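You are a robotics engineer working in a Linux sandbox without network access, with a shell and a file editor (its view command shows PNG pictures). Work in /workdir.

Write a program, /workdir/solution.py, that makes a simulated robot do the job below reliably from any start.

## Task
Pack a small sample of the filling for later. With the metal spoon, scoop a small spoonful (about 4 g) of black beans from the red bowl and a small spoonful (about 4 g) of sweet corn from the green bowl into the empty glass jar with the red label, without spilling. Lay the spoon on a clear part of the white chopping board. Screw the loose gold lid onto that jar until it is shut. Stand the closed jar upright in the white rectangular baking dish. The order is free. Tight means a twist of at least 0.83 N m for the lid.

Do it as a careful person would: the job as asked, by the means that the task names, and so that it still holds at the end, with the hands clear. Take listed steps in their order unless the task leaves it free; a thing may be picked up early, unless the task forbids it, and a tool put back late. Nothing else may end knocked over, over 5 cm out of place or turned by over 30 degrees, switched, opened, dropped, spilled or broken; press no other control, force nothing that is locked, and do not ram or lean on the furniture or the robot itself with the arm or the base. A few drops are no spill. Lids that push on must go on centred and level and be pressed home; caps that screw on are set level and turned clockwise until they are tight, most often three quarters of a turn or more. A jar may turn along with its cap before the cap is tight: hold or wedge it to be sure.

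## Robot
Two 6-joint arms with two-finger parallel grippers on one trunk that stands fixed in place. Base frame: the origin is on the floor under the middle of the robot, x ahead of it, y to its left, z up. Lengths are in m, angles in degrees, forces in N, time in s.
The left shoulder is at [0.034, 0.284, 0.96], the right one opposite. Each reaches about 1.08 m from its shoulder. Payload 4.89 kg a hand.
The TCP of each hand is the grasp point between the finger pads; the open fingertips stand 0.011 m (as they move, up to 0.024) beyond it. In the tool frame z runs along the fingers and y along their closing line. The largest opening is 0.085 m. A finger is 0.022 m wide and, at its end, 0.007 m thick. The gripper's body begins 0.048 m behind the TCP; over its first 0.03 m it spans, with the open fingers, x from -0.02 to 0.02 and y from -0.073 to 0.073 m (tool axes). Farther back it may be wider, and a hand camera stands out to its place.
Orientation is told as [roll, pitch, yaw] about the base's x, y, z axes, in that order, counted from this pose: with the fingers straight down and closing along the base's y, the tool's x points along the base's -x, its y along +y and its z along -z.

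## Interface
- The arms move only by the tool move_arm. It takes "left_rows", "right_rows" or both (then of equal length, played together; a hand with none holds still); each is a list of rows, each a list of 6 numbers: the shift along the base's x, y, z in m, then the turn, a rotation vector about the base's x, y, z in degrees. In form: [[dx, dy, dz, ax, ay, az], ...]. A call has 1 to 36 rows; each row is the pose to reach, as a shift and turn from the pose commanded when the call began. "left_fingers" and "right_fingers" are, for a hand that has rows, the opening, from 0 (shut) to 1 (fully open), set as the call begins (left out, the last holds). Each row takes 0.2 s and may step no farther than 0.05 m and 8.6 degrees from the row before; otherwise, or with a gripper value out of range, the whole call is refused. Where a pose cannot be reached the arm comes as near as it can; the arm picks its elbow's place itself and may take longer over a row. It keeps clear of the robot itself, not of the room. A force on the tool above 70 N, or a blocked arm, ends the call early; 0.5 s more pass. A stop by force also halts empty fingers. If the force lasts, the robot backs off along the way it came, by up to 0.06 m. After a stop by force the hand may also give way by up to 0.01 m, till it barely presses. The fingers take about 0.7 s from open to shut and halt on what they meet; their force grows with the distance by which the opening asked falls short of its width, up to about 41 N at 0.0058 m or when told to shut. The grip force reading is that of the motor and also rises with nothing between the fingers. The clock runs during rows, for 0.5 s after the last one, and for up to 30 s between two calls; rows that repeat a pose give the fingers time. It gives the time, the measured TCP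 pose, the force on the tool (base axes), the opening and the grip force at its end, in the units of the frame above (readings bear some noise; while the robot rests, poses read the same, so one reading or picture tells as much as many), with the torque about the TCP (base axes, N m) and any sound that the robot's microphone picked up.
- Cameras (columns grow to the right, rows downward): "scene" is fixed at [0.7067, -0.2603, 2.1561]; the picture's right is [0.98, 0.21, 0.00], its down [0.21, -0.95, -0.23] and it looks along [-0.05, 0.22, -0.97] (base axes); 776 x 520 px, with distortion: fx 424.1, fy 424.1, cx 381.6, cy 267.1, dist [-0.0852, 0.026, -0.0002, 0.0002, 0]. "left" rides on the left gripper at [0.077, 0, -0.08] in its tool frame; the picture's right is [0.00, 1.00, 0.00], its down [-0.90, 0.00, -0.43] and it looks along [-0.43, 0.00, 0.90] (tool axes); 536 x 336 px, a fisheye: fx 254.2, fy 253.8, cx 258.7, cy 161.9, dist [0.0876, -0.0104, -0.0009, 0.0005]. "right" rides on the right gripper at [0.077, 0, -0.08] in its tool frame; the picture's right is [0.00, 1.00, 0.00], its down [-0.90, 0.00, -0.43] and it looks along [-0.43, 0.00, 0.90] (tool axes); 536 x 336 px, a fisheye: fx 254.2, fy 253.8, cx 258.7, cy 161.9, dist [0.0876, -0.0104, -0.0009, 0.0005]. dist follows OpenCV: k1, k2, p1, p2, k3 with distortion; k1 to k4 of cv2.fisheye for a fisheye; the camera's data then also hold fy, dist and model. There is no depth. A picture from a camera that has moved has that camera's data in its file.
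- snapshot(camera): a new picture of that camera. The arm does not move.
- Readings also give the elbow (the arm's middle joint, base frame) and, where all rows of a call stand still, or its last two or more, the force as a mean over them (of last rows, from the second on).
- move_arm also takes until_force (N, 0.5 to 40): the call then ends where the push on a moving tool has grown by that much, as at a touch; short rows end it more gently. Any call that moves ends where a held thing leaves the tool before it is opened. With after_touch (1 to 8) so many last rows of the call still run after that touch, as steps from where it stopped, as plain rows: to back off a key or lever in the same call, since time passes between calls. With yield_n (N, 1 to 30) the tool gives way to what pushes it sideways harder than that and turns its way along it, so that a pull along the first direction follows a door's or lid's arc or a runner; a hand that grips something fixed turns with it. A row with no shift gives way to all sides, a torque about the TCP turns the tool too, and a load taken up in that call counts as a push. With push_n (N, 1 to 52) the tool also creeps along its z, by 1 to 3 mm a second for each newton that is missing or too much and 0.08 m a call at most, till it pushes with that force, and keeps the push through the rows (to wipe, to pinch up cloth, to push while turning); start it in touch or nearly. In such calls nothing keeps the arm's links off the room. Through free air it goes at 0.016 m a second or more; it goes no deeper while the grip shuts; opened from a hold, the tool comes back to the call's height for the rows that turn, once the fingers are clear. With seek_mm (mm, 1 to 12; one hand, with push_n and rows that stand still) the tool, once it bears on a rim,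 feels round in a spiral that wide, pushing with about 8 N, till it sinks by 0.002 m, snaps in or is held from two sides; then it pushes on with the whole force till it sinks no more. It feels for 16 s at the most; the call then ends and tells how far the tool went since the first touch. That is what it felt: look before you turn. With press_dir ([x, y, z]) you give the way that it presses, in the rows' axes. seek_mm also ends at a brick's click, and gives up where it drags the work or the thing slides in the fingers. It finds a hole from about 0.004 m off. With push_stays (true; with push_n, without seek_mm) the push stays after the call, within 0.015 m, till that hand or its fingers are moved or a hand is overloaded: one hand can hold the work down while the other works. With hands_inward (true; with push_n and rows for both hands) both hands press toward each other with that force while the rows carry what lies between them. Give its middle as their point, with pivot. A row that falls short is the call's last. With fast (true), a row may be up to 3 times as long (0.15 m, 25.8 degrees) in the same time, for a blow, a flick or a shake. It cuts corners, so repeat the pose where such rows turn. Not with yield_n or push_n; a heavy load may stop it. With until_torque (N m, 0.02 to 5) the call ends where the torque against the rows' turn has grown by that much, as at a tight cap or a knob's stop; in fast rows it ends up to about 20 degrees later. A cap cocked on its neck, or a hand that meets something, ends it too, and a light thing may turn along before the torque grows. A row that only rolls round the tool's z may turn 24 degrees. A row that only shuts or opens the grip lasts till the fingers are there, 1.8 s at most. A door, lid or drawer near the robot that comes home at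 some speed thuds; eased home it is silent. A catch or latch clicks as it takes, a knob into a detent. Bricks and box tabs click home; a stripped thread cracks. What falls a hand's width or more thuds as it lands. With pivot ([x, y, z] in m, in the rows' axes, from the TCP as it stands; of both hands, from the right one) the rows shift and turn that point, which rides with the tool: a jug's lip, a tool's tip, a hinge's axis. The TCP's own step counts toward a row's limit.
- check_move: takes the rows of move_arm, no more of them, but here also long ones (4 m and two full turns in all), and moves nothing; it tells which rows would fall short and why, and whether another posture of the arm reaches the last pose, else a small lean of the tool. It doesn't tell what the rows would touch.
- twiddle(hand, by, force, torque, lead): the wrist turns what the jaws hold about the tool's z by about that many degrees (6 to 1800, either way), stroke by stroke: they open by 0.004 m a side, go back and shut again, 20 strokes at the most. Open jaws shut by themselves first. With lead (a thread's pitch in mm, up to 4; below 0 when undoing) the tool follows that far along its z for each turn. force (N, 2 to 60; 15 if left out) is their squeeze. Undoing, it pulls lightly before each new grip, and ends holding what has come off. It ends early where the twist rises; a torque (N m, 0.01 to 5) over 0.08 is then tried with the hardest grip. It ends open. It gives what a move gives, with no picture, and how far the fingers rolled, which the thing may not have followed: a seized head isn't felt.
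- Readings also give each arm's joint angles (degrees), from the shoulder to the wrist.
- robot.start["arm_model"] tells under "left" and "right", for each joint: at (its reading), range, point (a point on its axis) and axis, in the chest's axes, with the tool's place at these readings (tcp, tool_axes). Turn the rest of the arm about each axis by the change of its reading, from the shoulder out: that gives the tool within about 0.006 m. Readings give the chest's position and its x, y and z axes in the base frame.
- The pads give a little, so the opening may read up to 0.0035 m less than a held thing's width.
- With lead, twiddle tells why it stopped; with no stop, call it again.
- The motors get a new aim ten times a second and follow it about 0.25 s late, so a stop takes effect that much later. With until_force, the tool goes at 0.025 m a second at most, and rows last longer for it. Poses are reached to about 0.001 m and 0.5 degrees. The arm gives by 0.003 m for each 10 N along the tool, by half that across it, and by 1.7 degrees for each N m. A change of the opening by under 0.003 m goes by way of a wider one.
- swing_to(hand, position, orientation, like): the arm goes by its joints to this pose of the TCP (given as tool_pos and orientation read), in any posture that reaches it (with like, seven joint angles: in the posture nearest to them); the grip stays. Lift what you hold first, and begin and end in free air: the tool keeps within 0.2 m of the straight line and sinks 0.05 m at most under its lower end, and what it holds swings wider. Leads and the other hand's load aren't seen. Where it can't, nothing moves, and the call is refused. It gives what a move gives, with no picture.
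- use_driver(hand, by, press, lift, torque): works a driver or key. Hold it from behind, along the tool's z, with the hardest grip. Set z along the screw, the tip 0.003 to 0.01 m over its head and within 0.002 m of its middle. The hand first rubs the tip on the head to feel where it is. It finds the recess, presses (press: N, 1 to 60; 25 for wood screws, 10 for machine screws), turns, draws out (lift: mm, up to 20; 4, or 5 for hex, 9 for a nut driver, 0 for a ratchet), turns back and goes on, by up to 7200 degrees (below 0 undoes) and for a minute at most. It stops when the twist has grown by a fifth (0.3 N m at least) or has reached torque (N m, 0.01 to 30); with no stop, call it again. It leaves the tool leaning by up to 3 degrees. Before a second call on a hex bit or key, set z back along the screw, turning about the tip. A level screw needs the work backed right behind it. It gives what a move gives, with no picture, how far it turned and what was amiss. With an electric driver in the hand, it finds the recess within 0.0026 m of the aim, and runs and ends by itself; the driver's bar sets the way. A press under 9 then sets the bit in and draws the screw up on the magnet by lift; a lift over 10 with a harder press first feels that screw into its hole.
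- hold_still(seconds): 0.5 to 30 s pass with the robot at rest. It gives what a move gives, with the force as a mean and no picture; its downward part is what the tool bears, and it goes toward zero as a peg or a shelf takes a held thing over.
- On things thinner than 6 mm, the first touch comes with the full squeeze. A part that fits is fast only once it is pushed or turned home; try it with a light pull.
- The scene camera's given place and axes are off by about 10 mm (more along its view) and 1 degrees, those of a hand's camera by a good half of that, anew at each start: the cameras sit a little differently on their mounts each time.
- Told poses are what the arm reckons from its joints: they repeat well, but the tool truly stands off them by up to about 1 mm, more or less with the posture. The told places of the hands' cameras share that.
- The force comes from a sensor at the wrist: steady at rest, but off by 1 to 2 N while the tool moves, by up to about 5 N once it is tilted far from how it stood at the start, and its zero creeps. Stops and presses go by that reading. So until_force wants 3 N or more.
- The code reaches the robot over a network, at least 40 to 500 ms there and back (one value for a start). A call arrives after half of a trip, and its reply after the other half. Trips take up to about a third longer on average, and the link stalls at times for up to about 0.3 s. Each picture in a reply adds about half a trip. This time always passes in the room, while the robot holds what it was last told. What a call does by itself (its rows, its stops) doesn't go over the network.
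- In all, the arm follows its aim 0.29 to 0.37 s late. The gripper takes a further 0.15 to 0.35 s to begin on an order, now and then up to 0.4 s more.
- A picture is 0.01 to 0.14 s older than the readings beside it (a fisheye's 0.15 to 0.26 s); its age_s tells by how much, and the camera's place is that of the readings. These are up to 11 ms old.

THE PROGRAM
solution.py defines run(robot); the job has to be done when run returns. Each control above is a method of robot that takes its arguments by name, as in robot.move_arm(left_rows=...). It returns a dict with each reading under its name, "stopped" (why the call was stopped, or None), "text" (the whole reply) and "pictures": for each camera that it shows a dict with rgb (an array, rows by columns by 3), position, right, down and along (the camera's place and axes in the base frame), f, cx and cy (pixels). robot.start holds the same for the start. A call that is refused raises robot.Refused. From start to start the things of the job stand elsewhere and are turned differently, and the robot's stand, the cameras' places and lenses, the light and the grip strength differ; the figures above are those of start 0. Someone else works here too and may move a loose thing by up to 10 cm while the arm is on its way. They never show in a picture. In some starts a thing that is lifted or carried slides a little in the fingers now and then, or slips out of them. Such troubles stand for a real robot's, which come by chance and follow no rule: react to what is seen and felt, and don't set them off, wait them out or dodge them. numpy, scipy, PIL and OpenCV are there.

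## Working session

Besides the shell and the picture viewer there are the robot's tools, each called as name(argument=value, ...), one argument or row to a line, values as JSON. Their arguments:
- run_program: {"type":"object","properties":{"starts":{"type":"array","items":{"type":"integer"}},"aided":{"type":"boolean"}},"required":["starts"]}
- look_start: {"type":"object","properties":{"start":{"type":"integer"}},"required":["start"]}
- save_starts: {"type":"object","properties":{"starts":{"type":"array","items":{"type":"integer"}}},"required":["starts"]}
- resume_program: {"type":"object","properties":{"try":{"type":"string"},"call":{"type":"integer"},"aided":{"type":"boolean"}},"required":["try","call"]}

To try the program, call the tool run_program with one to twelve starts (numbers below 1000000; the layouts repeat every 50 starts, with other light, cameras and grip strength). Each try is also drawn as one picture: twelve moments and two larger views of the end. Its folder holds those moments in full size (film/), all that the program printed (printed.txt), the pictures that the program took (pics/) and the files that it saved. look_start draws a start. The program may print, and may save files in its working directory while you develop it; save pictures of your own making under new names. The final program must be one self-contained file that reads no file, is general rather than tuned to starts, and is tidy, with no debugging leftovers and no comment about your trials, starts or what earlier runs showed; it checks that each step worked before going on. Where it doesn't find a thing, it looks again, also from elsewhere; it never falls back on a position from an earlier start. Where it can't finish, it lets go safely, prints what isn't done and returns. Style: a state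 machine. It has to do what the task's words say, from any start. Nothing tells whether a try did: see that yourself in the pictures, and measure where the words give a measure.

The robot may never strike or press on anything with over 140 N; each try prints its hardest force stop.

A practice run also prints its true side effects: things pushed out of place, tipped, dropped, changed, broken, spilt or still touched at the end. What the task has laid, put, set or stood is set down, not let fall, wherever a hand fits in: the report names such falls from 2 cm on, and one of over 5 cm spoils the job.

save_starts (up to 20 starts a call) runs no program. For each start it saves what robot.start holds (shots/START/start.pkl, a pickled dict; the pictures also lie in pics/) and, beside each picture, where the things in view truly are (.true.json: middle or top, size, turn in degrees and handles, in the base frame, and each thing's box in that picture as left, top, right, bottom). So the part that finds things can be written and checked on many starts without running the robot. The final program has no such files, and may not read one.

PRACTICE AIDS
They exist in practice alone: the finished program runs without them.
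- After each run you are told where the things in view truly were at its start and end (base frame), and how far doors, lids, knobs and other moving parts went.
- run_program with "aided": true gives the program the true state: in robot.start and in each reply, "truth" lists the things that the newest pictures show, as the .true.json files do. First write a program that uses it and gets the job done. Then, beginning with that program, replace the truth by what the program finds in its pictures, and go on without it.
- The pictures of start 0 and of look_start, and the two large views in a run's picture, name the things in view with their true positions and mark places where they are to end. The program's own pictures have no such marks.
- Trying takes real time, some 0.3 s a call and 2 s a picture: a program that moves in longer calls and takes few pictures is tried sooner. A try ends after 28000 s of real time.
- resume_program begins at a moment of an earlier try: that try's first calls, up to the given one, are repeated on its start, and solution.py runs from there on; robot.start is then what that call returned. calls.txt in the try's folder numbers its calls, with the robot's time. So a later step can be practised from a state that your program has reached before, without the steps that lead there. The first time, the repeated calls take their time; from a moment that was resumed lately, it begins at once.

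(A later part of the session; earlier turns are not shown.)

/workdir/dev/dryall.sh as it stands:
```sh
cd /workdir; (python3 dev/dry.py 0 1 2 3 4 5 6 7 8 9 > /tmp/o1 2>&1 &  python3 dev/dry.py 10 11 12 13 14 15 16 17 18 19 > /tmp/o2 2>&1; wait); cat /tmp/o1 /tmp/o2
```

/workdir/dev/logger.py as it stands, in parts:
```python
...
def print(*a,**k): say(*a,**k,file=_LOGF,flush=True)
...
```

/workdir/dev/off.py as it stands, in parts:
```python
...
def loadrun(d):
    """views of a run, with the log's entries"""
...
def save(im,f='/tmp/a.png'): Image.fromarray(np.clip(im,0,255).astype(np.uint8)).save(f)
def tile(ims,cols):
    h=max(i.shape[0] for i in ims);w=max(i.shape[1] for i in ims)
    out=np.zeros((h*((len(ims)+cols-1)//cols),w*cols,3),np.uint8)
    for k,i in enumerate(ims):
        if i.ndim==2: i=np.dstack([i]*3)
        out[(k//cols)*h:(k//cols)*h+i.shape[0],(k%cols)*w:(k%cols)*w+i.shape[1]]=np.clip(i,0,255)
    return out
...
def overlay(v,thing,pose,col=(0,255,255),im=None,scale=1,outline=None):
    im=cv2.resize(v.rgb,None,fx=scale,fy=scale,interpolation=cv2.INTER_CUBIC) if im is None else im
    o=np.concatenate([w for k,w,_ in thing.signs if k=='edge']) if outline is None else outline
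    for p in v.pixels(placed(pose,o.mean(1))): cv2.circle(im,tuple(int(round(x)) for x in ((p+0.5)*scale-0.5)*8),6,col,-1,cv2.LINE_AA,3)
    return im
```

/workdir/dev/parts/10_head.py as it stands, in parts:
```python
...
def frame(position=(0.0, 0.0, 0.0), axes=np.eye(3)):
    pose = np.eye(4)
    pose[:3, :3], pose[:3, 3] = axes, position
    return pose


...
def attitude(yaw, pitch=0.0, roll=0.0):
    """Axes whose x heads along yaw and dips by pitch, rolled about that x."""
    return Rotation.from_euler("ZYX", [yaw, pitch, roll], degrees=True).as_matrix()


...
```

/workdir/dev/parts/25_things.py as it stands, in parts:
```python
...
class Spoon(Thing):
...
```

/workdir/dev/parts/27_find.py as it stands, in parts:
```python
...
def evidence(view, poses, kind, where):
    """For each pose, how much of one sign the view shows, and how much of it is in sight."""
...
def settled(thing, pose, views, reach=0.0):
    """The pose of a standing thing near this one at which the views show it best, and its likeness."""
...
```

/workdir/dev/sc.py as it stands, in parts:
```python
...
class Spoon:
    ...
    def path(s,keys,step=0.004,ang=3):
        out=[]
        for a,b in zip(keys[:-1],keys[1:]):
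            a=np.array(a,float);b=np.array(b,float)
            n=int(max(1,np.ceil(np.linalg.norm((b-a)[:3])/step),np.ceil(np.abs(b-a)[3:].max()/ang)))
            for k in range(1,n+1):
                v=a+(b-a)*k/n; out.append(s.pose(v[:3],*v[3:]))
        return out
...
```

```bash
cd /workdir && sed -n 361,700p dev/parts/40_job.py
```

```text
            bowl.depth = float(np.clip(bowl.depth - 0.0007 * np.clip(excess, -4, 4), -0.004, 0.016))
            if (excess > 0 or arm.askew) and moved < 0.015 and arm.gap > FLATWISE:
                self.run_course(bowl, yaw, emptying(bowl, arm.winding(arm.pose)), STEADY)
                spoon.level_only = False
        raise Trouble(f"no spoonful of the right size comes out of the {bowl.name}")

    def pour(self):
        """Tip the spoon into the jar's mouth until it is seen to be empty, and see what has arrived."""
        bowl, jar, spoon, arm = self.to_scoop[0], self.room.jar, self.room.spoon, self.right
        yaw = self.take_station(self.pour_stations(arm.winding(arm.pose)))
        if yaw is None:
            return self.move_jar
        load, moved = self.inspect(jar)
        if moved > 0.015 or not self.still_fits(jar, yaw, pouring(jar)):
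            return self.pour
        for _ in range(2):
            self.run_course(jar, yaw, pouring(jar), GENTLE, STEADY)
            left_over, moved = self.inspect(jar)
            if left_over < 0.4 or moved > 0.015:
                break
        bowl.poured += max(load - left_over, 0.0)
        bowl.given = bowl.poured
        spoon.level_only = self.spoonful = False
        ways = [[pose] for distance, offside in ((0.13, 22), (0.15, 10))
                for pose in self.left.viewpoints(jar.place + jar.height * UP, distance, 90, offside)]
        with contextlib.suppress(OutOfReach):
            self.left.go(self.left.best(ways, need=0.01, beside=arm.balls()[0])[0])
            bowl.given = np.sqrt(bowl.poured * mass_in(jar, self.left.look(), bowl.filling))
        if bowl.given > SPOONFUL - 1.1:
            self.done.add(STEPS[0] if bowl is self.room.beans else STEPS[1])
            self.to_scoop.pop(0)
        return self.next_step()

    def spoon_lay_way(self, places):
        """The best of these places (pose, margin) for the spoon, and the right hand's way to lay it there."""
        options = [(rest, margin, pitch) for rest, margin in places for pitch in (14, 22, 30)]
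        ways = [laying(self.right.hold, rest, pitch) for rest, _, pitch in options]
        for k in self.right.ranked([way[:2] + [raised(way[-1], 0.02)] for way in ways],
                                   [0.0003 * pitch - min(margin, 0.03) for _, margin, pitch in options],
                                   need=0.015, laden=False, gap=0.04):
            return options[k][0], ways[k]
        raise OutOfReach("no clear place for the spoon is within reach")

    def release_spoon(self, rest, way):
        self.right.follow([raised(way[1], 0.008)], STEADY)
        self.right.follow(way[1:], (0.005, 4.0), until_force=8)
        self.right.let_go(0.04, 0.05)
        self.room.spoon.rest = rest

    def lay_spoon(self):
        """Lay the spoon where the board is bare, and see that it lies there."""
        board, spoon, arm = self.room.board, self.room.spoon, self.right
        view = self.view_from(self.left, board.place, 0.4, 58)
        self.sight(board, [view])
        self.left.rest()
        places = sorted(clear_places(board, view), key=lambda place: apart(spot(place[0]), arm.base) - 10 * place[1])
        rest, way = self.spoon_lay_way(places[:150])
        arm.go(way[0])
        swept = arm.balls([*way, drawn_back(way[-1], 0.05)]).reshape(-1, 4)
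        views = [self.view_from(self.left, board.place, 0.4, 58, swept), arm.look()]
        if self.sight(board, views[:1]) > 0.01:
            return self.lay_spoon
        self.refit(views)
        if arm.askew:
            return self.pass_back
        self.release_spoon(*self.spoon_lay_way([(rest, 0.0)]))
        arm.grip(WIDEST_GAP)
        if self.sight(spoon, [self.left.look(), self.view_from(arm, spoon.place, 0.24, 65)]) > 0.02:
            return self.pick_spoon
        self.done.add("spoon on the board")
        return self.next_step()

    # -- the jar

    def side_grips(self, place, dip, roll=180):
        """Ways in which a hand closes in on the side of a jar at this place; unrolled, its camera is on top."""
        grips = [shifted(jar_grip(yaw, dip, roll), place) for yaw in range(-180, 180, 10)]
        return [[drawn_back(grip, distance) for distance in (JAR_BACK, 0.055, 0.025, 0.0)] for grip in grips]

    def seize_jar(self, arm, way):
        """Close in on the jar by this way, steering by the hand's camera, and grip it."""
        jar, before = self.room.jar, self.room.jar.place
        arm.go(way[0], gap=WIDEST_GAP)
        for pose in (way[1], way[-1]):
            (ahead, aside, _), facing, score = close_up(jar, arm.look())
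            if score < 0.55 or abs(ahead) > 0.015 or abs(aside) > 0.01:
                raise Lost(jar, "is not in front of the hand")
            jar.rest = shifted(jar.rest, facing @ (0.4 * ahead, aside, 0.0))
            arm.follow([shifted(pose, jar.place - before)], (0.012, 4.0))
        arm.grip(0.0)
        if not jar.girth < arm.gap < 0.08:
            raise Lost(jar, "is not between the fingers")
        arm.take(jar)

    def jar_ways(self, start, hold, places):
        """Ways for the jar, held like this, to these places, each ending: over it, down, back; and their penalties."""
        ways, penalties = [], []
        for (k, place), turn in itertools.product(enumerate(places), range(-170, 171, 10)):
            down = frame(place, attitude(bearing((start @ hold)[:3, 0]) + turn)) @ np.linalg.inv(hold)
            above = raised(down, Dish.height + 0.02)
            across = between([raised(start, above[2, 3] - start[2, 3]), above], [0, 1], np.linspace(0, 1, 10))
            ways.append([*across, down, drawn_back(down, JAR_BACK)])
            penalties.append(0.001 * k + 3e-5 * abs(turn))
        return ways, penalties

    def take_jar(self, places, dips):
        """Take the jar with a free hand, so that it can be stood at one of these places; gives that arm."""
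        jar = self.room.jar
        for dip, arm in itertools.product(dips, (arm for arm in self.arms if not arm.held)):
            for grip in arm.usable(self.side_grips(jar.place, dip), ignore=(jar,), gap=WIDEST_GAP, need=0.006,
                                   beside=arm.fixed_beside()):
                onward, _ = self.jar_ways(grip[-1], np.linalg.inv(grip[-1]) @ jar.pose, places)
                if any(arm.leeway(way[-3:], ignore=(jar,), gap=0.075).min() > 0.008
                       and arm.leeway(way, ignore=(jar,), gap=0.075).min() > 0.008 and arm.continuous(way) for way in onward):
                    arm.partner.rest()
                    self.seize_jar(arm, grip)
                    arm.follow([raised(arm.pose, 0.015)], GENTLE)
                    return arm
        raise OutOfReach("no hand can carry the jar")

    def stand_jar(self, arm):
        """Lower the jar straight down until it stands, let go, and see where it stands."""
        jar = self.room.jar
        self.lower(arm, jar.place[2] - self.room.ground(jar, jar.place))
        self.sight(jar, [self.view_from(arm, jar.place + 0.1 * UP, 0.3, 50)])

    def suits_jar(self, place):
        """Whether the next step can be done with the jar at this place."""
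        if "spoon on the board" in self.done:
            return bool(self.jar_holds(place))
        with self.room.jar.supposed_at(place):
            return any(self.pour_stations(self.right.winding(self.right.pose), 3) if self.spoonful else self.scoop_stations(3))

    def move_jar(self):
        """Stand the jar on the nearest free place at which the next step can be done."""
        jar = self.room.jar
        if self.right.held and not jar.carrier:
            self.right.rest()
        places = list(itertools.islice(filter(self.suits_jar, self.free_places(jar, 0.075)), 0, 16, 2))
        arm = jar.carrier or self.take_jar(places, (20, 35, 50))
        ways = arm.usable(*self.jar_ways(arm.pose, arm.hold, places), laden=False)
        arm.go_to_any([raised(way[-2], 0.02 + 0.05 * arm.sagging) for way in ways], STEADY)
        self.stand_jar(arm)
        return self.next_step()

    # -- the lid

    def jar_holds(self, place, fetching=()):
        """Ways to hold a jar at this place with the left hand, clear of the right one as it fetches and turns the lid."""
        jar, capper = self.room.jar, self.right
        turning = [over_jar(place, yaw, -0.01) for yaw in range(60, 301, 30)]
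        if not capper.ranked([turning + [over_jar(place, 270, 0.03)]], ignore=(jar,), need=0.012, laden=False):
            return []
        swept = np.concatenate([capper.balls(turning, gap=0.069, laden=False) - (0, 0, 0, 0.012),
                                *(capper.balls([pose], gap=LID_GAP, laden=False) for pose in fetching)]).reshape(-1, 4)
        ways = self.side_grips(place, 20)
        return self.left.usable(ways, need=0.003, gap=WIDEST_GAP, laden=False, ignore=(jar,), beside=swept)

    def hold_jar(self):
        """The left hand holds the jar still; if it would then be in the way, the lid is fetched first."""
        jar, lid = self.room.jar, self.room.lid
        ways, how = self.jar_holds(jar.place), (self.right, lid, LID_GRASPS, LID_GAP)
        if not ways:
            return self.move_jar
        if self.lid_turn is None and not lid.carrier:
            ways = self.can_pick(*how) and self.jar_holds(jar.place, self.pick_way(*how))
        if not ways:
            return self.pick_lid
        if lid.carrier:
            self.right.rest()
        self.seize_jar(self.left, ways[0])
        self.left.grounded = True
        return self.next_step()

    def pick_lid(self):
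        """Take the lid; the left hand lets the jar go meanwhile if it is in the way."""
        how = self.right, self.room.lid, LID_GRASPS, LID_GAP
        if self.left.held and not self.can_pick(*how):
            self.left.let_go(WIDEST_GAP, JAR_BACK)
            self.left.rest()
        if not self.can_pick(*how):
            return self.move_jar
        self.pick(*how, (0.055, 0.066))
        return self.next_step()

    def set_lid(self):
        """Set the lid on the neck, press it level, and turn it until the thread has it."""
        arm, jar, lid = self.right, self.room.jar, self.room.lid
        arm.go(over_jar(jar.place, 270, 0.03), STEADY)
        on_rim = frame(jar.place + jar.height * UP, lid.pose[:3, :3])
        for width in (5, 10):
            arm.follow(arm.carrying([raised(on_rim, 0.006)]), GENTLE)
            arm.follow(arm.carrying([raised(on_rim, -0.015)]), CREEP, until_force=5)
            arm.send(arm.pose[None], push_n=15, seek_mm=width)
            seated = SEATED < on_rim[2, 3] - lid.place[2] < 2 * CLOSED
            if seated:
                break
            arm.follow([raised(arm.pose, 0.012)], GENTLE)
        if not seated:
            return self.retake_lid
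        arm.grounded, self.lid_turn = True, 0.0
        while self.lid_turn < 180 and not arm.follow(arm.carrying([lid.pose @ frame(axes=attitude(-45))]), (0.01, 8.0),
                                                     push_n=6, until_torque=0.5):
            self.lid_turn += 45
        self.left.hold = np.linalg.inv(self.left.pose) @ shifted(jar.pose, (lid.place - jar.place) * (1, 1, 0))
        arm.part_with_held()
        lid.rest = None
        return self.tighten if self.lid_turn >= 135 else self.undo_lid

    def tighten(self):
        """Turn the lid on, stroke by stroke, until the twist has risen far enough."""
        arm, jar = self.right, self.room.jar
        grasp = over_jar(jar.place, 180, -CLOSED)
        arm.grip(WIDEST_GAP)
        if np.linalg.norm(spot(arm.pose) - spot(grasp)) > 0.008:
            arm.go(raised(grasp, 0.04))
        arm.follow([grasp], (0.008, 8.0))
        arm.follow([grasp], CREEP)
        reply = self.link.call("twiddle", hand=arm.name, by=720, force=40, torque=TIGHT, lead=3)
        self.lid_turn += abs(reply["fingers rolled"])
        if "asked" not in (reply["stopped"] or ""):
            raise Trouble("the lid does not come tight")
        if self.lid_turn < 170:
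            return self.undo_lid
        self.done.add("lid tight")
        arm.let_go(WIDEST_GAP, 0.04)
        arm.rest()
        self.left.let_go(WIDEST_GAP, JAR_BACK)
        return self.grip_jar

    def undo_lid(self):
        """Turn a lid that has jammed on the thread off again."""
        arm, lid = self.right, self.room.lid
        self.link.call("twiddle", hand=arm.name, by=-720, force=40, lead=-3)
        if arm.gap > 0.066:
            raise Trouble("the lid does not come off")
        lid.rest, self.lid_turn = frame(spot(arm.pose) - LID_PICK * UP), None
        arm.take(lid)
        return self.retake_lid

    def retake_lid(self):
        """The lid does not go on as the two are held: let go of both, so as to take them anew."""
        self.right.follow([raised(self.right.pose, 0.03)], GENTLE)
        self.put_aside(self.right)
        self.left.let_go(WIDEST_GAP, JAR_BACK)
        raise Lost(self.room.jar, "does not take the lid")

    # -- the dish

    def dish_places(self):
        offsets = sorted(itertools.product((0, -0.04, 0.04), (0, -0.02, 0.02)), key=np.linalg.norm)
        return placed(self.room.dish.pose, [(x, y, Dish.floor) for x, y in offsets])

    def see_dish(self, arms, beside=None):
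        """Look at the dish with the first of these arms that can; tells how far it has moved."""
        for arm in arms:
            with contextlib.suppress(OutOfReach):
                return self.sight(self.room.dish, [self.view_from(arm, self.room.dish.place, 0.4, 58, beside)])
        return 0.0

    def grip_jar(self):
        """Take the jar so that the hand will clear the dish's rim."""
        self.see_dish(self.arms)
        self.take_jar(self.dish_places(), (35, 27, 45))
        return self.carry_jar

    def carry_jar(self):
        """Stand the jar in the dish, and see that it stands there."""
        jar, arm = self.room.jar, self.room.jar.carrier
        ways = arm.usable(*self.jar_ways(arm.pose, arm.hold, self.dish_places()), laden=False)
        way = ways[arm.go_to_any([raised(way[-3], 0.05 * arm.sagging) for way in ways], STEADY)]
        if self.see_dish([arm.partner], arm.balls(way[-3:]).reshape(-1, 4)) > 0.01:
            arm.partner.rest()
            return self.carry_jar
        self.stand_jar(arm)
        if jar.place[2] < self.room.counter + Dish.floor / 2:
            return self.grip_jar
        self.done.add("jar in the dish")
        with contextlib.suppress(OutOfReach):
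            arm.rest()
        return None

    # -- setbacks

    def put_aside(self, arm):
        """Set down what the hand holds, on the nearest free part of the counter."""
        thing = arm.held
        if thing is self.room.spoon and arm is self.right and not self.shifting and arm.askew:
            self.pass_back()
            arm = self.left
        if thing is not self.room.spoon:
            places = itertools.islice(self.free_places(thing, 0.06), 40)
            self.set_down(arm, [frame(place, attitude(thing.yaw + turn)) for place in places for turn in (0, -45, 45)])
        elif self.shifting or arm is self.left:
            self.set_down(arm, self.spoon_rests())
        else:
            rest, way = self.spoon_lay_way([(rest, 0.0) for rest in self.spoon_rests()])
            arm.go(way[0], STEADY)
            self.release_spoon(rest, way)

    def recover(self):
        """Let go of what stands, back off, and find what has gone astray."""
        jar = self.room.jar
        if isinstance(self.trouble, Lost):
            self.astray.add(self.trouble.thing)
        for arm in (self.right, self.left):
            arm.shunned.append(arm.aimed)
            with contextlib.suppress(OutOfReach):
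                if arm.sagging and self.room.footroom(jar.place, (jar,)) > jar.radius:
                    self.astray.add(jar)
                    self.lower(arm, jar.place[2] - self.room.counter)
                elif arm.held and not arm.grounded:
                    if arm.cramped or arm.sagging:
                        arm.follow([raised(arm.pose, 0.04)], GENTLE)
                elif arm.held is not jar:
                    arm.stand_clear()
        if self.lid_turn is not None:
            self.room.lid.rest = None
        while self.astray:
            if not self.search(self.astray.pop()):
                return self.give_up
        return self.next_step()

    def give_up(self):
        """Put down what the hands hold and tell what is left to do."""
        for arm in (self.right, self.left):
            with contextlib.suppress(Trouble):
                if arm.held and not arm.grounded:
                    self.put_aside(arm)
                arm.stand_clear()
        print("Not done:", ", ".join(step for step in STEPS if step not in self.done))
        return None


def run(robot):
    job = Job(robot)
    job.run(job.survey)
```

```bash
cd /workdir && timeout 500 sh dev/dryall.sh 2>&1 | tail -25; cat dev/logger.py; cat dev/brief.sh
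```

```text
0 survey 116 | pick_spoo 25 | pass_spoo 51 | scoop 67 | pour 63 | scoop 46 | pour 88 | lay_spoon 87 | hold_jar 36 | pick_lid 26 | set_lid 79 | tighten 45 | grip_jar 68 | carry_jar 135 injar 2
1 survey 116 | pick_spoo 39 | pass_spoo 61 | scoop 60 | pour 62 | scoop 46 | pour 72 | lay_spoon 90 | hold_jar 34 | pick_lid 26 | set_lid 81 | tighten 46 | grip_jar 65 | carry_jar 140 injar 2
2 survey 117 | pick_spoo 53 | pass_spoo 82 | scoop 62 | pour 70 | scoop 46 | pour 84 | lay_spoon 84 | hold_jar 34 | pick_lid 26 | set_lid 79 | tighten 48 | grip_jar 65 | carry_jar 128 injar 2
3 survey 118 | pick_spoo 57 | pass_spoo 80 | scoop 75 | pour 62 | scoop 46 | pour 82 | lay_spoon 85 | hold_jar 33 | pick_lid 25 | set_lid 79 | tighten 48 | grip_jar 66 | carry_jar 155 injar 2
4 survey 117 | pick_spoo 28 | pass_spoo 52 | scoop 78 | pour 63 | scoop 46 | pour 81 | lay_spoon 79 | hold_jar 41 | pick_lid 26 | set_lid 80 | tighten 46 | grip_jar 56 | carry_jar 131 injar 2
5 survey 117 | pick_spoo 26 | pass_spoo 50 | scoop 63 | pour 72 | scoop 46 | pour 90 | lay_spoon 80 | hold_jar 33 | pick_lid 25 | set_lid 79 | tighten 48 | grip_jar 63 | carry_jar 119 injar 2
6 survey 115 | pick_spoo 42 | pass_spoo 65 | scoop 63 | pour 61 | scoop 48 | pour 68 | lay_spoon 89 | hold_jar 33 | pick_lid 26 | set_lid 79 | tighten 51 | grip_jar 67 | carry_jar 159 injar 2
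7 survey 114 | pick_spoo 31 | pass_spoo 53 | scoop 68 | pour 76 | scoop 51 | pour 65 | lay_spoon 88 | hold_jar 35 | pick_lid 32 | set_lid 70 | tighten 42 | grip_jar 69 | carry_jar 151 injar 2
8 survey 113 | pick_spoo 25 | pass_spoo 46 | scoop 121 | pour 94 | scoop 100 | pour 102 | lay_spoon 110 | hold_jar 34 | pick_lid 27 | set_lid 79 | tighten 46 | grip_jar 69 | carry_jar 150 injar 2
9 survey 116 | pick_spoo 43 | pass_spoo 66 | scoop 69 | pour 61 | scoop 46 | pour 83 | lay_spoon 86 | hold_jar 37 | pick_lid 27 | set_lid 78 | tighten 49 | grip_jar 66 | carry_jar 145 injar 2
10 survey 113 | pick_spoo 57 | pass_spoo 81 | scoop 69 | pour 66 | scoop 47 | pour 79 | lay_spoon 89 | hold_jar 0 | move_jar 103 | hold_jar 34 | pick_lid 28 | set_lid 79 | tighten 49 | grip_jar 64 | carry_jar 130 injar 2
11 survey 115 | pick_spoo 26 | pass_spoo 46 | scoop 61 | pour 64 | scoop 44 | pour 86 | lay_spoon 86 | hold_jar 34 | pick_lid 26 | set_lid 79 | tighten 48 | grip_jar 64 | carry_jar 155 injar 2
12 survey 116 | pick_spoo 46 | pass_spoo 68 | scoop 66 | pour 72 | scoop 44 | pour 71 | lay_spoon 83 | hold_jar 35 | pick_lid 25 | set_lid 78 | tighten 45 | grip_jar 65 | carry_jar 125 injar 2
13 survey 120 | pick_spoo 26 | pass_spoo 48 | scoop 70 | pour 65 | scoop 52 | pour 76 | lay_spoon 88 | hold_jar 35 | pick_lid 26 | set_lid 79 | tighten 46 | grip_jar 63 | carry_jar 132 injar 2
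14 survey 112 | pick_spoo 29 | pass_spoo 51 | scoop 61 | pour 75 | scoop 45 | pour 94 | lay_spoon 88 | hold_jar 36 | pick_lid 28 | set_lid 87 | tighten 44 | grip_jar 67 | carry_jar 144 injar 2
15 survey 117 | pick_spoo 27 | pass_spoo 48 | scoop 67 | pour 67 | scoop 45 | pour 85 | lay_spoon 83 | hold_jar 36 | pick_lid 26 | set_lid 78 | tighten 48 | grip_jar 65 | carry_jar 150 injar 2
16 survey 115 | pick_spoo 43 | pass_spoo 66 | scoop 63 | pour 74 | scoop 47 | pour 77 | lay_spoon 85 | hold_jar 35 | pick_lid 26 | set_lid 79 | tighten 46 | grip_jar 62 | carry_jar 124 injar 2
17 survey 117 | pick_spoo 46 | pass_spoo 69 | scoop 64 | pour 74 | scoop 53 | pour 61 | lay_spoon 81 | hold_jar 43 | pick_lid 26 | set_lid 87 | tighten 42 | grip_jar 59 | carry_jar 141 injar 2
18 survey 117 | pick_spoo 41 | pass_spoo 63 | scoop 65 | pour 70 | scoop 46 | pour 85 | lay_spoon 80 | hold_jar 34 | pick_lid 26 | set_lid 79 | tighten 48 | grip_jar 63 | carry_jar 126 injar 2
19 survey 118 | pick_spoo 24 | pass_spoo 46 | scoop 67 | pour 60 | scoop 45 | pour 89 | lay_spoon 86 | hold_jar 0 | move_jar 105 | hold_jar 35 | pick_lid 28 | set_lid 81 | tighten 48 | grip_jar 56 | carry_jar 129 injar 2


# ---- development logging
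import pickle, traceback, functools
LOG={'views':[],'events':[]}; TAG=['']; CTX={}
NAMES={'bean bowl':'bean bowl','corn bowl':'corn bowl','sauce jar':'jar','lid':'lid','spoon':'spoon','chopping board':'board','dish':'dish'}
np.set_printoptions(suppress=True,precision=4,linewidth=200)
_LOGF=open('log.txt','w'); _TRACE=open('trace.txt','w'); say=print
def print(*a,**k): say(*a,**k,file=_LOGF,flush=True)
def now(): return CTX['job'].link.readings['t']
def true_of(thing):
    for t in CTX['job'].link.readings.get('truth') or []:
        if NAMES.get(t['name'])==thing.name and (thing.name!='board' or 'top' in t): return t
_vinit=View.__init__
def _vlog(self,picture,hand,err,balls):
    _vinit(self,picture,hand,err,balls)
    e=dict(hand=hand,err=np.array(err),balls=balls.astype(np.float32),origin=self.told_origin,sum=int(self.rgb.sum()),tag=TAG[0])
    job=CTX.get('job')
    if job and hasattr(job,'arms'):
        for A in job.arms: e[A.name]=dict(pose=A.pose,gap=A.gap,hold=A.hold,held=A.held.name if A.held else None)
        r=job.link.readings; e['t']=r['t']; e['truth']=r.get('truth')
        e['belief']={t.name:t.pose for t in job.room.things if t.rest is not None}; e['counter']=job.room.counter
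        for A in job.arms:
            t=A.held and true_of(A.held)
            if t and A.name==hand: print('  %.0f held %s off %s tilt %s gap %.4f'%(r['t'],A.held.name,((t['centre']-placed(A.held.pose,[(0,0,A.held.height/2)])[0])@A.held.pose[:3,:3]*1000).round(1),t.get('tilt'),A.gap))
    LOG['views'].append(e); self.entry=e; self.index=len(LOG['views'])-1
View.__init__=_vlog
_climb=climb
def climb(*a,**k):
    r=_climb(*a,**k); CTX.setdefault('scores',[]).append(r[1]); return r
def wrapm(name,after=None,before=None):
    f=getattr(Job,name)
    @functools.wraps(f)
    def g(self,*a,**k):
        c=before(self,*a,**k) if before else None
        r=f(self,*a,**k)
        if after: after(self,r,c,*a,**k)
        return r
    setattr(Job,name,g)
wrapm('__init__',before=lambda self,robot: CTX.update(job=self))
def err_of(thing):
    t=true_of(thing)
    if not t: return ''
    return 'err %s'%((thing.place[:2]-np.array(t.get('centre') or t['top'])[:2])*1000).round(1)
_close_up=close_up
def close_up(jar,view):
    r=_close_up(jar,view); t=true_of(jar)
    print('  %.0f own view %d %.2f off %s'%(now(),view.index,r[2],(r[0]*1000).round(1)),'true off %s'%((t['centre']-jar.place)@r[1]*1000).round(1)[:2] if t else '')
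    return r
def _loc(self,r,c,thing,views,*a,**k):
    sc=sorted(CTX['scores'],reverse=True)
    print('  %.0f locate %s %s views %s best %.2f rest %s'%(now(),thing.name,r,[v.index for v in views][-2:],sc[0] if sc else 0,' '.join('%.2f'%s for s in sc[1:4])), '%s %d %s'%(thing.place[:2].round(4),round(thing.yaw),err_of(thing)) if r else '')
wrapm('locate',_loc,lambda self,*a,**k: CTX.update(scores=[]))
def _refit(self,r,c,views):
    sp=self.room.spoon
    d=np.linalg.inv(c)@sp.pose
    for v in views: v.entry['spoon']=sp.pose
    t=true_of(sp)
    print('  %.0f refit %s %.2f views %s shift %s turn %s'%(now(),'roll %.0f'%sp.carrier.spoon_roll,max(CTX['scores']),[v.index for v in views],(spot(d)*1000).round(1),Rotation.from_matrix(d[:3,:3]).as_rotvec(True).round(1)), 'err %s'%((placed(sp.pose,[(0,0,sp.height/2)])[0]-t['centre'])*1000).round(1) if t else '')
wrapm('refit',_refit,lambda self,views: CTX.update(scores=[]) or self.room.spoon.pose)
_cal=calibrate
def calibrate(*a):
    r=_cal(*a); print('  calibrated z %.4f'%r[1],len(r[2]),(r[0]['left']*1000).round(1),(r[0]['right']*1000).round(1)); return r
def _insp(self,r,c,vessel):
    b=self.to_scoop[0]; LOG['views'][-2]['tag']='load %s %.4f'%(b.filling,b.depth); print('load %s %s depth %.4f -> %.2f g (%d)'%(vessel.name,b.filling,b.depth,r[0],(r[0]/4)**(2/3)*b.cover))
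wrapm('inspect',_insp)
_mass_in=mass_in
def mass_in(jar,view,f):
    r=_mass_in(jar,view,f); view.entry['tag']='in jar'; print('load IN JAR %s %.2f g'%(f,r)); return r
def snapshot_state(job,state):
    return dict(state=state,calls=CTX.get('calls',0),counter=job.room.counter,rest=[t.rest for t in job.room.things],
        arms=[(a.mount_error,a.held.name if a.held else None,a.hold,a.grounded) for a in job.arms],
        to_scoop=[b.name for b in job.to_scoop],done=set(job.done),bare=job.bare,lid_turn=job.lid_turn,spoonful=job.spoonful,shifting=job.shifting,extra=[{k:v for k,v in t.__dict__.items() if k in('handled','level_only','depth','given','poured')} for t in job.room.things])
def restore(job,s):
    job.room.counter=s['counter']; by={t.name:t for t in job.room.things}
    for t,r in zip(job.room.things,s['rest']): t.rest=r
    for a,(e,h,hold,anch) in zip(job.arms,s['arms']):
        a.mount_error,a.hold,a.grounded=e,hold,anch
        if h: a.held=by[h]; by[h].carrier=a
    job.to_scoop=[by[n] for n in s['to_scoop']]; job.done=set(s['done'])
    job.shifting=s.get('shifting',False); job.bare,job.lid_turn,job.spoonful=s['bare'],s['lid_turn'],s['spoonful']
    for t,e in zip(job.room.things,s['extra']): t.__dict__.update(e)
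for _n in [n for n in 'survey feel_counter pick_spoon shift_spoon pass_spoon pass_back scoop pour lay_spoon hold_jar pick_lid set_lid tighten undo_lid retake_lid carry_jar grip_jar move_jar right_jar finish recover give_up'.split() if hasattr(Job,n)]:
    def _b(self,*a,_n=_n,**k):
        TAG[0]=_n; print('== %s t=%.0f call=%d'%(_n,now(),CTX.get('calls',0))); LOG['events'].append(snapshot_state(self,_n))
        if _n==globals().get('STOP_AT'): raise SystemExit
    wrapm(_n,before=_b)
_call=Link.call
def _lcall(self,control,**a):
    before=self.readings; r=_call(self,control,**a); CTX['calls']=CTX.get('calls',0)+1
    if any('sound' in k or 'heard' in k for k in r): print('  %.0f'%r['t'],{k:r[k] for k in r if 'sound' in k or 'heard' in k})
    if control=='move_arm' and not r.get('stopped') and 'push_n' not in a:
        for n in('left','right'):
            if n+'_rows' in a:
                miss=np.array(r[n+'_tool_pos'])-before[n+'_tool_pos']-np.array(a[n+'_rows'][-1][:3])
                if np.linalg.norm(miss)>0.003: print('  %.0f SHORT %s miss %s at %s %s q %s'%(r['t'],n,(miss*1000).round(),r[n+'_tool_pos'],r[n+'_orientation'],r[n+'_joint angles']),[l for l in r['text'].splitlines() if not l.startswith(('left_','right_','t:','chest'))])
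    if control=='check_move':
        if 'short' in r['text'] or not CTX.get('chk'): CTX['chk']=1; print('  CHECK',r['text'][:300],list(r))
        return r
    if control!='snapshot':
        for n in('left','right'):
            if n+'_rows' in a or a.get('hand')==n: say(CTX['calls'],'%.1f'%r['t'],TAG[0],n,len(a.get(n+'_rows',[])),'row',np.round(a.get(n+'_rows',[[0]])[-1],4),{k:v for k,v in a.items() if 'rows' not in k},'->',r[n+'_tool_pos'],r[n+'_orientation'],'F',r[n+'_force'],r[n+'_ft_torque'],'gap',r[n+'_finger_gap'],r[n+'_finger_force'],r.get('stopped') or '',file=_TRACE,flush=True)
    if control=='twiddle': print('  rolled',r.get('fingers rolled'),r.get('strokes'),'gaps',r['left_finger_gap'],r['right_finger_gap'])
    if 'push_n' in a: print('  push: lid at %.4f'%(CTX['job'].room.jar.place[2]+Jar.height-CTX['job'].room.lid.place[2]),r['right_force'],r['right_ft_torque'],((CTX['job'].room.lid.place-CTX['job'].room.jar.place)[:2]*1000).round(1))
    if r.get('stopped'): print('  %.0f stop [%s] %s'%(r['t'],control,r['stopped'][:70]),'L',np.array(r['left_tool_pos']),np.array(r['left_force']),'R',np.array(r['right_tool_pos']),np.array(r['right_force']))
    return r
Link.call=_lcall
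_run=run
def run(robot):
    try:
        if globals().get('RESUME'):
            s=pickle.loads(RESUME); CTX['calls']=s['calls']
            robot.start.setdefault('arm_model',s['arm_model']); LOG['arm_model']=s['arm_model']
            job=Job(robot); restore(job,s); job.run(getattr(job,s['state']))
        else:
            LOG['arm_model']=robot.start['arm_model']; _run(robot)
    except SystemExit: pass
    except Exception: print(traceback.format_exc(limit=-6)); say(traceback.format_exc(limit=-1)[-300:])
    finally:
        print('end t=%.0f'%now()); say(sorted(CTX['job'].done)); pickle.dump(LOG,open('log.pkl','wb'))
for d in "$@"; do echo "### $d $(tail -1 $d/log.txt)"; grep -E "^[a-z_]+: |nowhere|Not done|Trace|Error|^load|rolled|SHORT|CHECK|sound|heard" $d/log.txt | cut -c1-150; grep -E "push: lid" $d/log.txt | head -2 | cut -c1-110; grep -E "^== " $d/log.txt | awk '{printf "%s ", $2}'; echo; grep -E "refit" $d/log.txt | awk '{print}' | sed -E 's/ +/ /g; s/views \[[^]]*\] //' | cut -c1-110 | head -${N:-0}; done
```

run_program(
  starts=[58,64],
)

```text
start 58: the program ran to its end; ended at 438 s after 55 calls; force stops 0; side effects: none; picture: runs/026_start58/film.png
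truly, at the start (base frame, m): spoon middle [0.612, 0.396, 0.919], turned 83.0 degrees; bean bowl middle [0.476, 0.431, 0.947], turned 141.0 degrees; sauce jar middle [0.438, -0.142, 0.989], turned 100.0 degrees; corn bowl middle [0.596, -0.052, 0.946], turned -107.0 degrees; chopping board top [0.86, -0.22, 0.919], turned -88.0 degrees; dish top [0.86, 0.218, 0.916], turned 163.0 degrees; lid middle [0.5, -0.25, 0.917], turned -90.0 degrees
truly, at the end (base frame, m): spoon middle [0.443, -0.013, 0.919], turned -58.0 degrees; bean bowl middle [0.476, 0.431, 0.947], turned 141.0 degrees; sauce jar middle [0.438, -0.142, 0.989], turned 100.0 degrees; corn bowl middle [0.596, -0.052, 0.946], turned -107.0 degrees; chopping board top [0.86, -0.22, 0.919], turned -88.0 degrees; dish top [0.86, 0.218, 0.916], turned 163.0 degrees; lid middle [0.5, -0.25, 0.917], turned -90.0 degrees; baking dish middle [0.86, 0.218, 0.94], turned 163.0 degrees; corn tortilla middle [0.77, 0.652, 0.917], its own corners [[0.697, 0.681, 0.917], [0.742, 0.581, 0.917], [0.841, 0.623, 0.917], [0.798, 0.721, 0.917]], 100% lying open
truly, parts that move: top drawer unit drawer slides from 0 (shut) to 475 (open) mm: 0 at the start, 0 to 0 on the way, 0 at the end; gas range front left knob turns from 0 (shut) to 160 (open) degrees: 0 at the start, 0 to 0 on the way, 0 at the end
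[]

start 64: the program ran to its end; ended at 161 s after 65 calls; force stops 0; side effects: none; picture: runs/026_start64/film.png
truly, at the start (base frame, m): spoon middle [0.609, 0.36, 0.919], turned 155.0 degrees; bean bowl middle [0.688, 0.215, 0.947], turned -8.0 degrees; sauce jar middle [0.651, -0.151, 0.989], turned -123.0 degrees; corn bowl middle [0.731, -0.292, 0.946], turned -170.0 degrees; chopping board top [0.96, -0.27, 0.919], turned -88.0 degrees; dish top [0.978, 0.208, 0.916], turned -10.0 degrees; lid middle [0.6, -0.3, 0.917], turned -90.0 degrees
truly, at the end (base frame, m): spoon middle [0.608, 0.363, 0.919], turned 144.0 degrees; bean bowl middle [0.688, 0.215, 0.947], turned -8.0 degrees; sauce jar middle [0.651, -0.151, 0.989], turned -123.0 degrees; corn bowl middle [0.731, -0.292, 0.946], turned -170.0 degrees; chopping board top [0.96, -0.27, 0.919], turned -88.0 degrees; dish top [0.978, 0.208, 0.916], turned -10.0 degrees; lid middle [0.6, -0.3, 0.917], turned -90.0 degrees; jalapeno piece middle [0.916, -0.296, 0.928], turned -124.0 degrees; jalapeno piece middle [0.906, -0.318, 0.922], turned -93.0 degrees; jalapeno piece middle [0.921, -0.311, 0.928], turned -113.0 degrees; jalapeno piece middle [0.912, -0.331, 0.923], turned -91.0 degrees; jalapeno piece middle [0.926, -0.287, 0.927], turned -87.0 degrees; jalapeno piece middle [0.922, -0.303, 0.926], turned -80.0 degrees; jalapeno piece middle [0.915, -0.338, 0.922], turned -91.0 degrees; jalapeno piece middle [0.924, -0.32, 0.926], turned -82.0 degrees; jalapeno piece middle [0.93, -0.279, 0.922], turned -91.0 degrees
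truly, parts that move: top drawer unit drawer slides from 0 (shut) to 475 (open) mm: 0 at the start, 0 to 0 on the way, 0 at the end
[]
```

```bash
cd /workdir && cat runs/026_start58/log.txt | cut -c1-220 | head -70; echo; cat runs/026_start64/log.txt | cut -c1-220 | head -80
```

```text
== survey t=0 call=0
  calibrated z 0.9095 2682 [ 6.3 -0.4 -1.2 -1.6 -7.2 -1.9] [  1.4  -4.8 -14.9   3.6  -2.2   0.8]
  38 locate board True views [8, 9] best 1.12 rest 1.12 0.74 0.68 [ 0.859  -0.1981] 92 
  38 locate dish True views [8, 9] best 1.16 rest 1.16 0.48 0.48 [0.8593 0.2202] 163 
  38 locate bean bowl True views [8, 9] best 1.33 rest 1.33 0.49 0.48 [0.4752 0.434 ] 0 
  38 locate corn bowl True views [8, 9] best 1.29 rest 1.29 0.61 0.51 [ 0.5955 -0.051 ] 0 
  38 locate jar True views [8, 9] best 0.95 rest 0.95 0.35 0.27 [ 0.4378 -0.1415] 0 
  38 locate lid True views [8, 9] best 0.90 rest 0.90 0.48 0.35 [ 0.4995 -0.2492] 0 
  38 locate spoon True views [8, 9] best 1.08 rest 1.08 0.58 0.55 [0.6118 0.4001] 83 
== pick_spoon t=38 call=18
  58 locate spoon True views [10] best 1.22 rest 1.22 1.22 0.49 [0.6121 0.3981] 83 
== pass_spoon t=67 call=24
  75 refit roll -0 0.91 views [11, 12] shift [ 1.  -0.7 -1. ] turn [-0.  -3.1 -1.2] 
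== scoop t=85 call=32
  106 refit roll 6 0.77 views [13, 14] shift [-2.6  1.7 -2.3] turn [6.3 7.6 0.1] 
  106 locate bean bowl True views [13, 14] best 1.14 rest 1.14 1.14 0.21 [0.4758 0.432 ] 0 
load bean bowl black depth 0.0050 -> 0.12 g (59)
== scoop t=106 call=38
== move_jar t=106 call=38
move_jar: no hand can carry the jar
== recover t=121 call=40
== scoop t=121 call=40
== move_jar t=121 call=40
move_jar: no hand can carry the jar
== recover t=153 call=41
== scoop t=153 call=41
== move_jar t=153 call=41
move_jar: no hand can carry the jar
== recover t=186 call=42
== scoop t=186 call=42
== move_jar t=186 call=42
move_jar: no hand can carry the jar
== recover t=218 call=43
== scoop t=218 call=43
== move_jar t=218 call=43
move_jar: no hand can carry the jar
== recover t=250 call=44
== scoop t=250 call=44
== move_jar t=250 call=44
move_jar: no hand can carry the jar
== recover t=282 call=45
== scoop t=282 call=45
== move_jar t=282 call=45
move_jar: no hand can carry the jar
== recover t=323 call=47
== scoop t=323 call=47
== move_jar t=323 call=47
move_jar: no hand can carry the jar
== recover t=358 call=48
== scoop t=358 call=48
== move_jar t=358 call=48
move_jar: no hand can carry the jar
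== recover t=390 call=49
== give_up t=390 call=49
  434 stop [move_arm] stopped in row 12 (right hand): the force on the tool changed by as mu L [0.49   0.3607 1.0958] [ 0.2 -0.5  0. ] R [0.4032 0.0509 0.9329] [-2.4 -2.3  2. ]
Not done: beans in the jar, corn in the jar, spoon on the board, lid tight, jar in the dish
end t=438

== survey t=0 call=0
  calibrated z 0.9095 2044 [-2.3  3.3 -4.4 -1.2  5.6 -0.7] [ 0.  -1.4 -5.8  8.5 -0.3 -2.8]
  39 locate board True views [8, 9] best 1.11 rest 1.11 0.78 0.68 [ 0.9578 -0.2507] 92 
  39 locate dish True views [8, 9] best 1.11 rest 1.11 0.43 0.42 [0.9759 0.2068] 170 
  39 locate bean bowl True views [8, 9] best 1.25 rest 1.25 0.41 0.40 [0.6875 0.2138] 0 
  39 locate corn bowl True views [8, 9] best 1.24 rest 1.24 0.54 0.52 [ 0.73  -0.293] 0 
  39 locate jar True views [8, 9] best 0.93 rest 0.93 0.33 0.31 [ 0.65   -0.1527] 0 
  39 locate lid True views [8, 9] best 0.90 rest 0.90 0.41 0.37 [ 0.5983 -0.3012] 0 
  39 locate spoon True views [8, 9] best 0.91 rest 0.91 0.81 0.77 [0.6071 0.3597] 155 
== pick_spoon t=39 call=18
  61 locate spoon True views [10] best 0.99 rest 0.99 0.99 0.63 [0.6077 0.3605] 155 
== pass_spoon t=70 call=24
  73 stop [move_arm] stopped in row 9 (left hand): the held thing left the tool; the comman L [0.5664 0.3938 1.0142] [ 1.3 -0.3 -0.9] R [ 0.6209 -0.2408  1.1695] [ 1.2 -0.1  0.2]
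pass_spoon: the spoon has left the left hand
== recover t=73 call=25
  80 locate spoon True views [11] best 0.81 rest 0.81 0.54 0.54 [0.6062 0.3622] 143 
== pick_spoon t=80 call=29
  85 locate spoon False views [12] best 0.76 rest 0.76 0.76 0.53 
pick_spoon: the spoon is not to be seen at its place
== recover t=85 call=31
  90 locate spoon True views [13] best 0.89 rest 0.89 0.89 0.81 [0.6052 0.3617] 143 
== pick_spoon t=90 call=33
  94 locate spoon False views [14] best 0.75 rest 0.75 0.75 0.52 
pick_spoon: the spoon is not to be seen at its place
== recover t=94 call=35
  98 locate spoon True views [15] best 0.88 rest 0.88 0.88 0.81 [0.6055 0.3621] 143 
== pick_spoon t=98 call=37
  103 locate spoon False views [16] best 0.74 rest 0.63 0.63 0.51 
pick_spoon: the spoon is not to be seen at its place
== recover t=103 call=39
  107 locate spoon True views [17] best 0.87 rest 0.86 0.86 0.80 [0.6062 0.3597] 144 
== pick_spoon t=107 call=41
  111 locate spoon False views [18] best 0.75 rest 0.75 0.58 0.52 
pick_spoon: the spoon is not to be seen at its place
== recover t=111 call=43
  116 locate spoon True views [19] best 0.84 rest 0.84 0.84 0.79 [0.6054 0.3612] 143 
== pick_spoon t=116 call=45
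  120 locate spoon False views [20] best 0.76 rest 0.76 0.76 0.54 
pick_spoon: the spoon is not to be seen at its place
== recover t=120 call=47
  124 locate spoon True views [21] best 0.87 rest 0.87 0.87 0.82 [0.6059 0.3618] 142 
== pick_spoon t=124 call=49
  129 locate spoon False views [22] best 0.77 rest 0.77 0.61 0.54 
pick_spoon: the spoon is not to be seen at its place
== recover t=129 call=51
  133 locate spoon True views [23] best 0.88 rest 0.88 0.88 0.81 [0.606 0.362] 143 
== pick_spoon t=133 call=53
  138 locate spoon False views [24] best 0.75 rest 0.75 0.75 0.52 
pick_spoon: the spoon is not to be seen at its place
== recover t=138 call=55
  142 locate spoon True views [25] best 0.84 rest 0.84 0.84 0.79 [0.6058 0.3621] 142 
== pick_spoon t=142 call=57
  146 locate spoon False views [26] best 0.75 rest 0.63 0.63 0.52 
pick_spoon: the spoon is not to be seen at its place
== recover t=146 call=59
  151 locate spoon True views [27] best 0.82 rest 0.82 0.82 0.78 [0.6052 0.3626] 142 
== pick_spoon t=151 call=61
  155 locate spoon False views [28] best 0.74 rest 0.74 0.74 0.52 
pick_spoon: the spoon is not to be seen at its place
== recover t=155 call=63
  160 locate spoon True views [29] best 0.87 rest 0.87 0.87 0.79 [0.6049 0.3631] 143 
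== give_up t=160 call=65
Not done: beans in the jar, corn in the jar, spoon on the board, lid tight, jar in the dish
end t=160
```

```bash
cd /workdir && ls runs/026_start64/pics | head -40; cat dev/off.py; cat dev/mont.py
```

```text
000_left.json
000_left.png
000_right.json
000_right.png
000_scene.json
000_scene.png
001_left.json
001_left.png
002_right.json
002_right.png
004_left.json
004_left.png
007_right.json
007_right.png
009_left.json
009_left.png
012_right.json
012_right.png
015_left.json
015_left.png
017_right.json
017_right.png
020_left.json
020_left.png
023_right.json
023_right.png
026_left.json
026_left.png
038_left.json
038_left.png
041_left.json
041_left.png
043_left.json
043_left.png
046_left.json
046_left.png
049_left.json
049_left.png
051_left.json
051_left.png
"""offline helpers"""
import glob, json, os, sys, time, pickle
from PIL import Image
for _f in sorted(glob.glob('/workdir/dev/parts/*.py')): exec(compile(open(_f).read(),_f,'exec'))
np.set_printoptions(suppress=True,precision=4,linewidth=200)
def loadpic(f):
    d=json.load(open(f[:-4]+'.json')); d['rgb']=np.array(Image.open(f).convert('RGB')); return d
def loadrun(d):
    """views of a run, with the log's entries"""
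    log=pickle.load(open(glob.glob(d+'/**/log.pkl',recursive=True)[0],'rb')); out=[]
    fs=[f for f in sorted(glob.glob(d+'/pics/*.png')) if 'scene' not in f]
    for e in log['views']:
        for f in fs:
            if e['hand'] in os.path.basename(f) and np.allclose(json.load(open(f[:-4]+'.json'))['position'],e['origin'],atol=1e-6) and np.array(Image.open(f).convert('RGB')).sum()==e['sum']:
                v=View(loadpic(f),e['hand'],e['err'],e['balls']); v.file=f; v.log=e; v.tag=e['tag']; out.append(v); fs.remove(f); break
        else: print('no picture for',e['tag'])
    return out,log
def plane(v,o,ex,ey,w,h,res):
    a,b=np.meshgrid((np.arange(w)-w/2)*res,(np.arange(h)-h/2)*res)
    return v.sample(np.array(o)+a[...,None]*np.array(ex)+b[...,None]*np.array(ey))[0].astype(np.uint8)
from cam0 import grid
def save(im,f='/tmp/a.png'): Image.fromarray(np.clip(im,0,255).astype(np.uint8)).save(f)
def tile(ims,cols):
    h=max(i.shape[0] for i in ims);w=max(i.shape[1] for i in ims)
    out=np.zeros((h*((len(ims)+cols-1)//cols),w*cols,3),np.uint8)
    for k,i in enumerate(ims):
        if i.ndim==2: i=np.dstack([i]*3)
        out[(k//cols)*h:(k//cols)*h+i.shape[0],(k%cols)*w:(k%cols)*w+i.shape[1]]=np.clip(i,0,255)
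    return out
NAMES={'bean bowl':'beans','corn bowl':'corn','sauce jar':'jar','lid':'lid','spoon':'spoon','chopping board':'board','dish':'dish'}
def true_things(s):
    T={}
    for f in glob.glob(f'/workdir/shots/{s%50}/pics/*.true.json'):
        for t in json.load(open(f))['things']: T[NAMES[t['name']]]=frame(at_height(t.get('centre') or t['top'],0.91),attitude(t['yaw']))
    if 'lid' not in T: T['lid']=frame(spot(T['board'])+[-0.36,-0.03,0],attitude(-90))
    return T
class FakeRobot:
    """kinematic stand-in"""
    class Refused(Exception): pass
    def __init__(s,k):
        s.start=pickle.load(open(f'/workdir/shots/{k}/start.pkl','rb')); s.r=dict(s.start); s.rows=0; s.calls=0
    def move_arm(s,**a):
        for n in('left','right'):
            if n+'_rows' in a:
                rows=np.array(a[n+'_rows']); s.rows+=len(rows); s.calls+=1; assert len(rows)<=36,len(rows)
                P=np.array([np.eye(4)]+[frame(r[:3],Rotation.from_rotvec(r[3:],True).as_matrix()) for r in rows]); l,t=strides(P)
                assert l.max()<=0.05 and t.max()<=8.6,(l,t)
                s.r[n+'_tool_pos']=np.array(s.r[n+'_tool_pos'])+rows[-1,:3]
                s.r[n+'_orientation']=(Rotation.from_rotvec(rows[-1,3:],True)*Rotation.from_euler('xyz',s.r[n+'_orientation'],True)).as_euler('xyz',True)
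                if n+'_fingers' in a: s.r[n+'_finger_gap']=a[n+'_fingers']*0.085
        return dict(s.r)
def fake(k):
    room=Room(0.91); link=Link(FakeRobot(k)); L,R=Arm(link,'left',room),Arm(link,'right',room); L.partner,R.partner=R,L
    for n,p in true_things(k).items(): getattr(room,n).rest=p
    return room,L,R
def dataset():
    D={}
    for k,(vl,e,z) in pickle.load(open('/tmp/data.pkl','rb')).items():
        vs=[]
        for f,l in vl:
            v=View(loadpic('/workdir/'+f),l['hand'],e[l['hand']],l['balls']); v.file=f; v.log=l; v.tag=l['tag']; vs.append(v)
        D[k]=vs
    return D
def overlay(v,thing,pose,col=(0,255,255),im=None,scale=1,outline=None):
    im=cv2.resize(v.rgb,None,fx=scale,fy=scale,interpolation=cv2.INTER_CUBIC) if im is None else im
    o=np.concatenate([w for k,w,_ in thing.signs if k=='edge']) if outline is None else outline
    for p in v.pixels(placed(pose,o.mean(1))): cv2.circle(im,tuple(int(round(x)) for x in ((p+0.5)*scale-0.5)*8),6,col,-1,cv2.LINE_AA,3)
    return im
#!/usr/bin/env python3
"""mont.py out.png cols scale files..."""
import sys
from PIL import Image, ImageDraw
import os
out,cols,scale=sys.argv[1],int(sys.argv[2]),float(sys.argv[3])
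fs=sys.argv[4:]
ims=[Image.open(f).convert('RGB') for f in fs]
w=int(max(i.width for i in ims)*scale); h=int(max(i.height for i in ims)*scale)
rows=(len(ims)+cols-1)//cols
W=Image.new('RGB',(w*cols,h*rows))
for k,(f,i) in enumerate(zip(fs,ims)):
    j=i.resize((int(i.width*scale),int(i.height*scale)),Image.LANCZOS)
    d=ImageDraw.Draw(j); parts=f.split('/')
    lab=os.path.basename(f)
    for p in parts:
        if '_start' in p: lab=p+' '+lab
    d.rectangle([0,0,6*len(lab)+4,11],fill=(0,0,0)); d.text((2,0),lab,fill=(255,255,0))
    W.paste(j,((k%cols)*w,(k//cols)*h))
W.save(out)
```

```bash
cd /workdir && cat > /tmp/t70.py <<'E'
import sys; sys.path.insert(0,'/workdir/dev')
exec(open('/workdir/dev/off.py').read())
vs,log=loadrun('/workdir/runs/026_start64')
sp=Spoon(); pose=frame((0.6065,0.362,0.9095),attitude(143.5))
ims=[]
for k in (10,11,12,13):
    v=vs[k]
    p=pose if k>10 else frame((0.6077,0.3605,0.9095),attitude(155))
    p,s=settled(sp,p,[v],0.003)
    print(k,s,[ (kind,round(float(evidence(v,p[None],kind,w)[0][0]),2),round(float(evidence(v,p[None],kind,w)[1][0]),2),wt) for kind,w,wt in sp.signs])
    ims.append(overlay(v,sp,p,scale=1.4))
save(tile(ims,2))
E
python3 /tmp/t70.py
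```

```text
10 0.9926934345004996 [('edge', 0.47, 1.0, 0.9), ('edge', 0.55, 1.0, 0.7), ('grey', 0.7, 1.0, 0.2), ('white', 0.01, 1.0, -0.3), ('grey', 0.45, 1.0, 0.15), ('grey', 0.14, 1.0, -0.15), ('red', 0.0, 1.0, -0.7)]
11 0.808655710712238 [('edge', 0.35, 1.0, 0.9), ('edge', 0.49, 1.0, 0.7), ('grey', 0.77, 1.0, 0.2), ('white', 0.17, 1.0, -0.3), ('grey', 0.38, 1.0, 0.15), ('grey', 0.07, 1.0, -0.15), ('red', 0.0, 1.0, -0.7)]
12 0.758297724876507 [('edge', 0.38, 1.0, 0.9), ('edge', 0.46, 1.0, 0.7), ('grey', 0.73, 1.0, 0.2), ('white', 0.3, 1.0, -0.3), ('grey', 0.34, 1.0, 0.15), ('grey', 0.09, 1.0, -0.15), ('red', 0.0, 1.0, -0.7)]
13 0.8867885621222283 [('edge', 0.42, 1.0, 0.9), ('edge', 0.54, 1.0, 0.7), ('grey', 0.8, 1.0, 0.2), ('white', 0.27, 1.0, -0.3), ('grey', 0.77, 1.0, 0.15), ('grey', 0.39, 1.0, -0.15), ('red', 0.0, 1.0, -0.7)]
```

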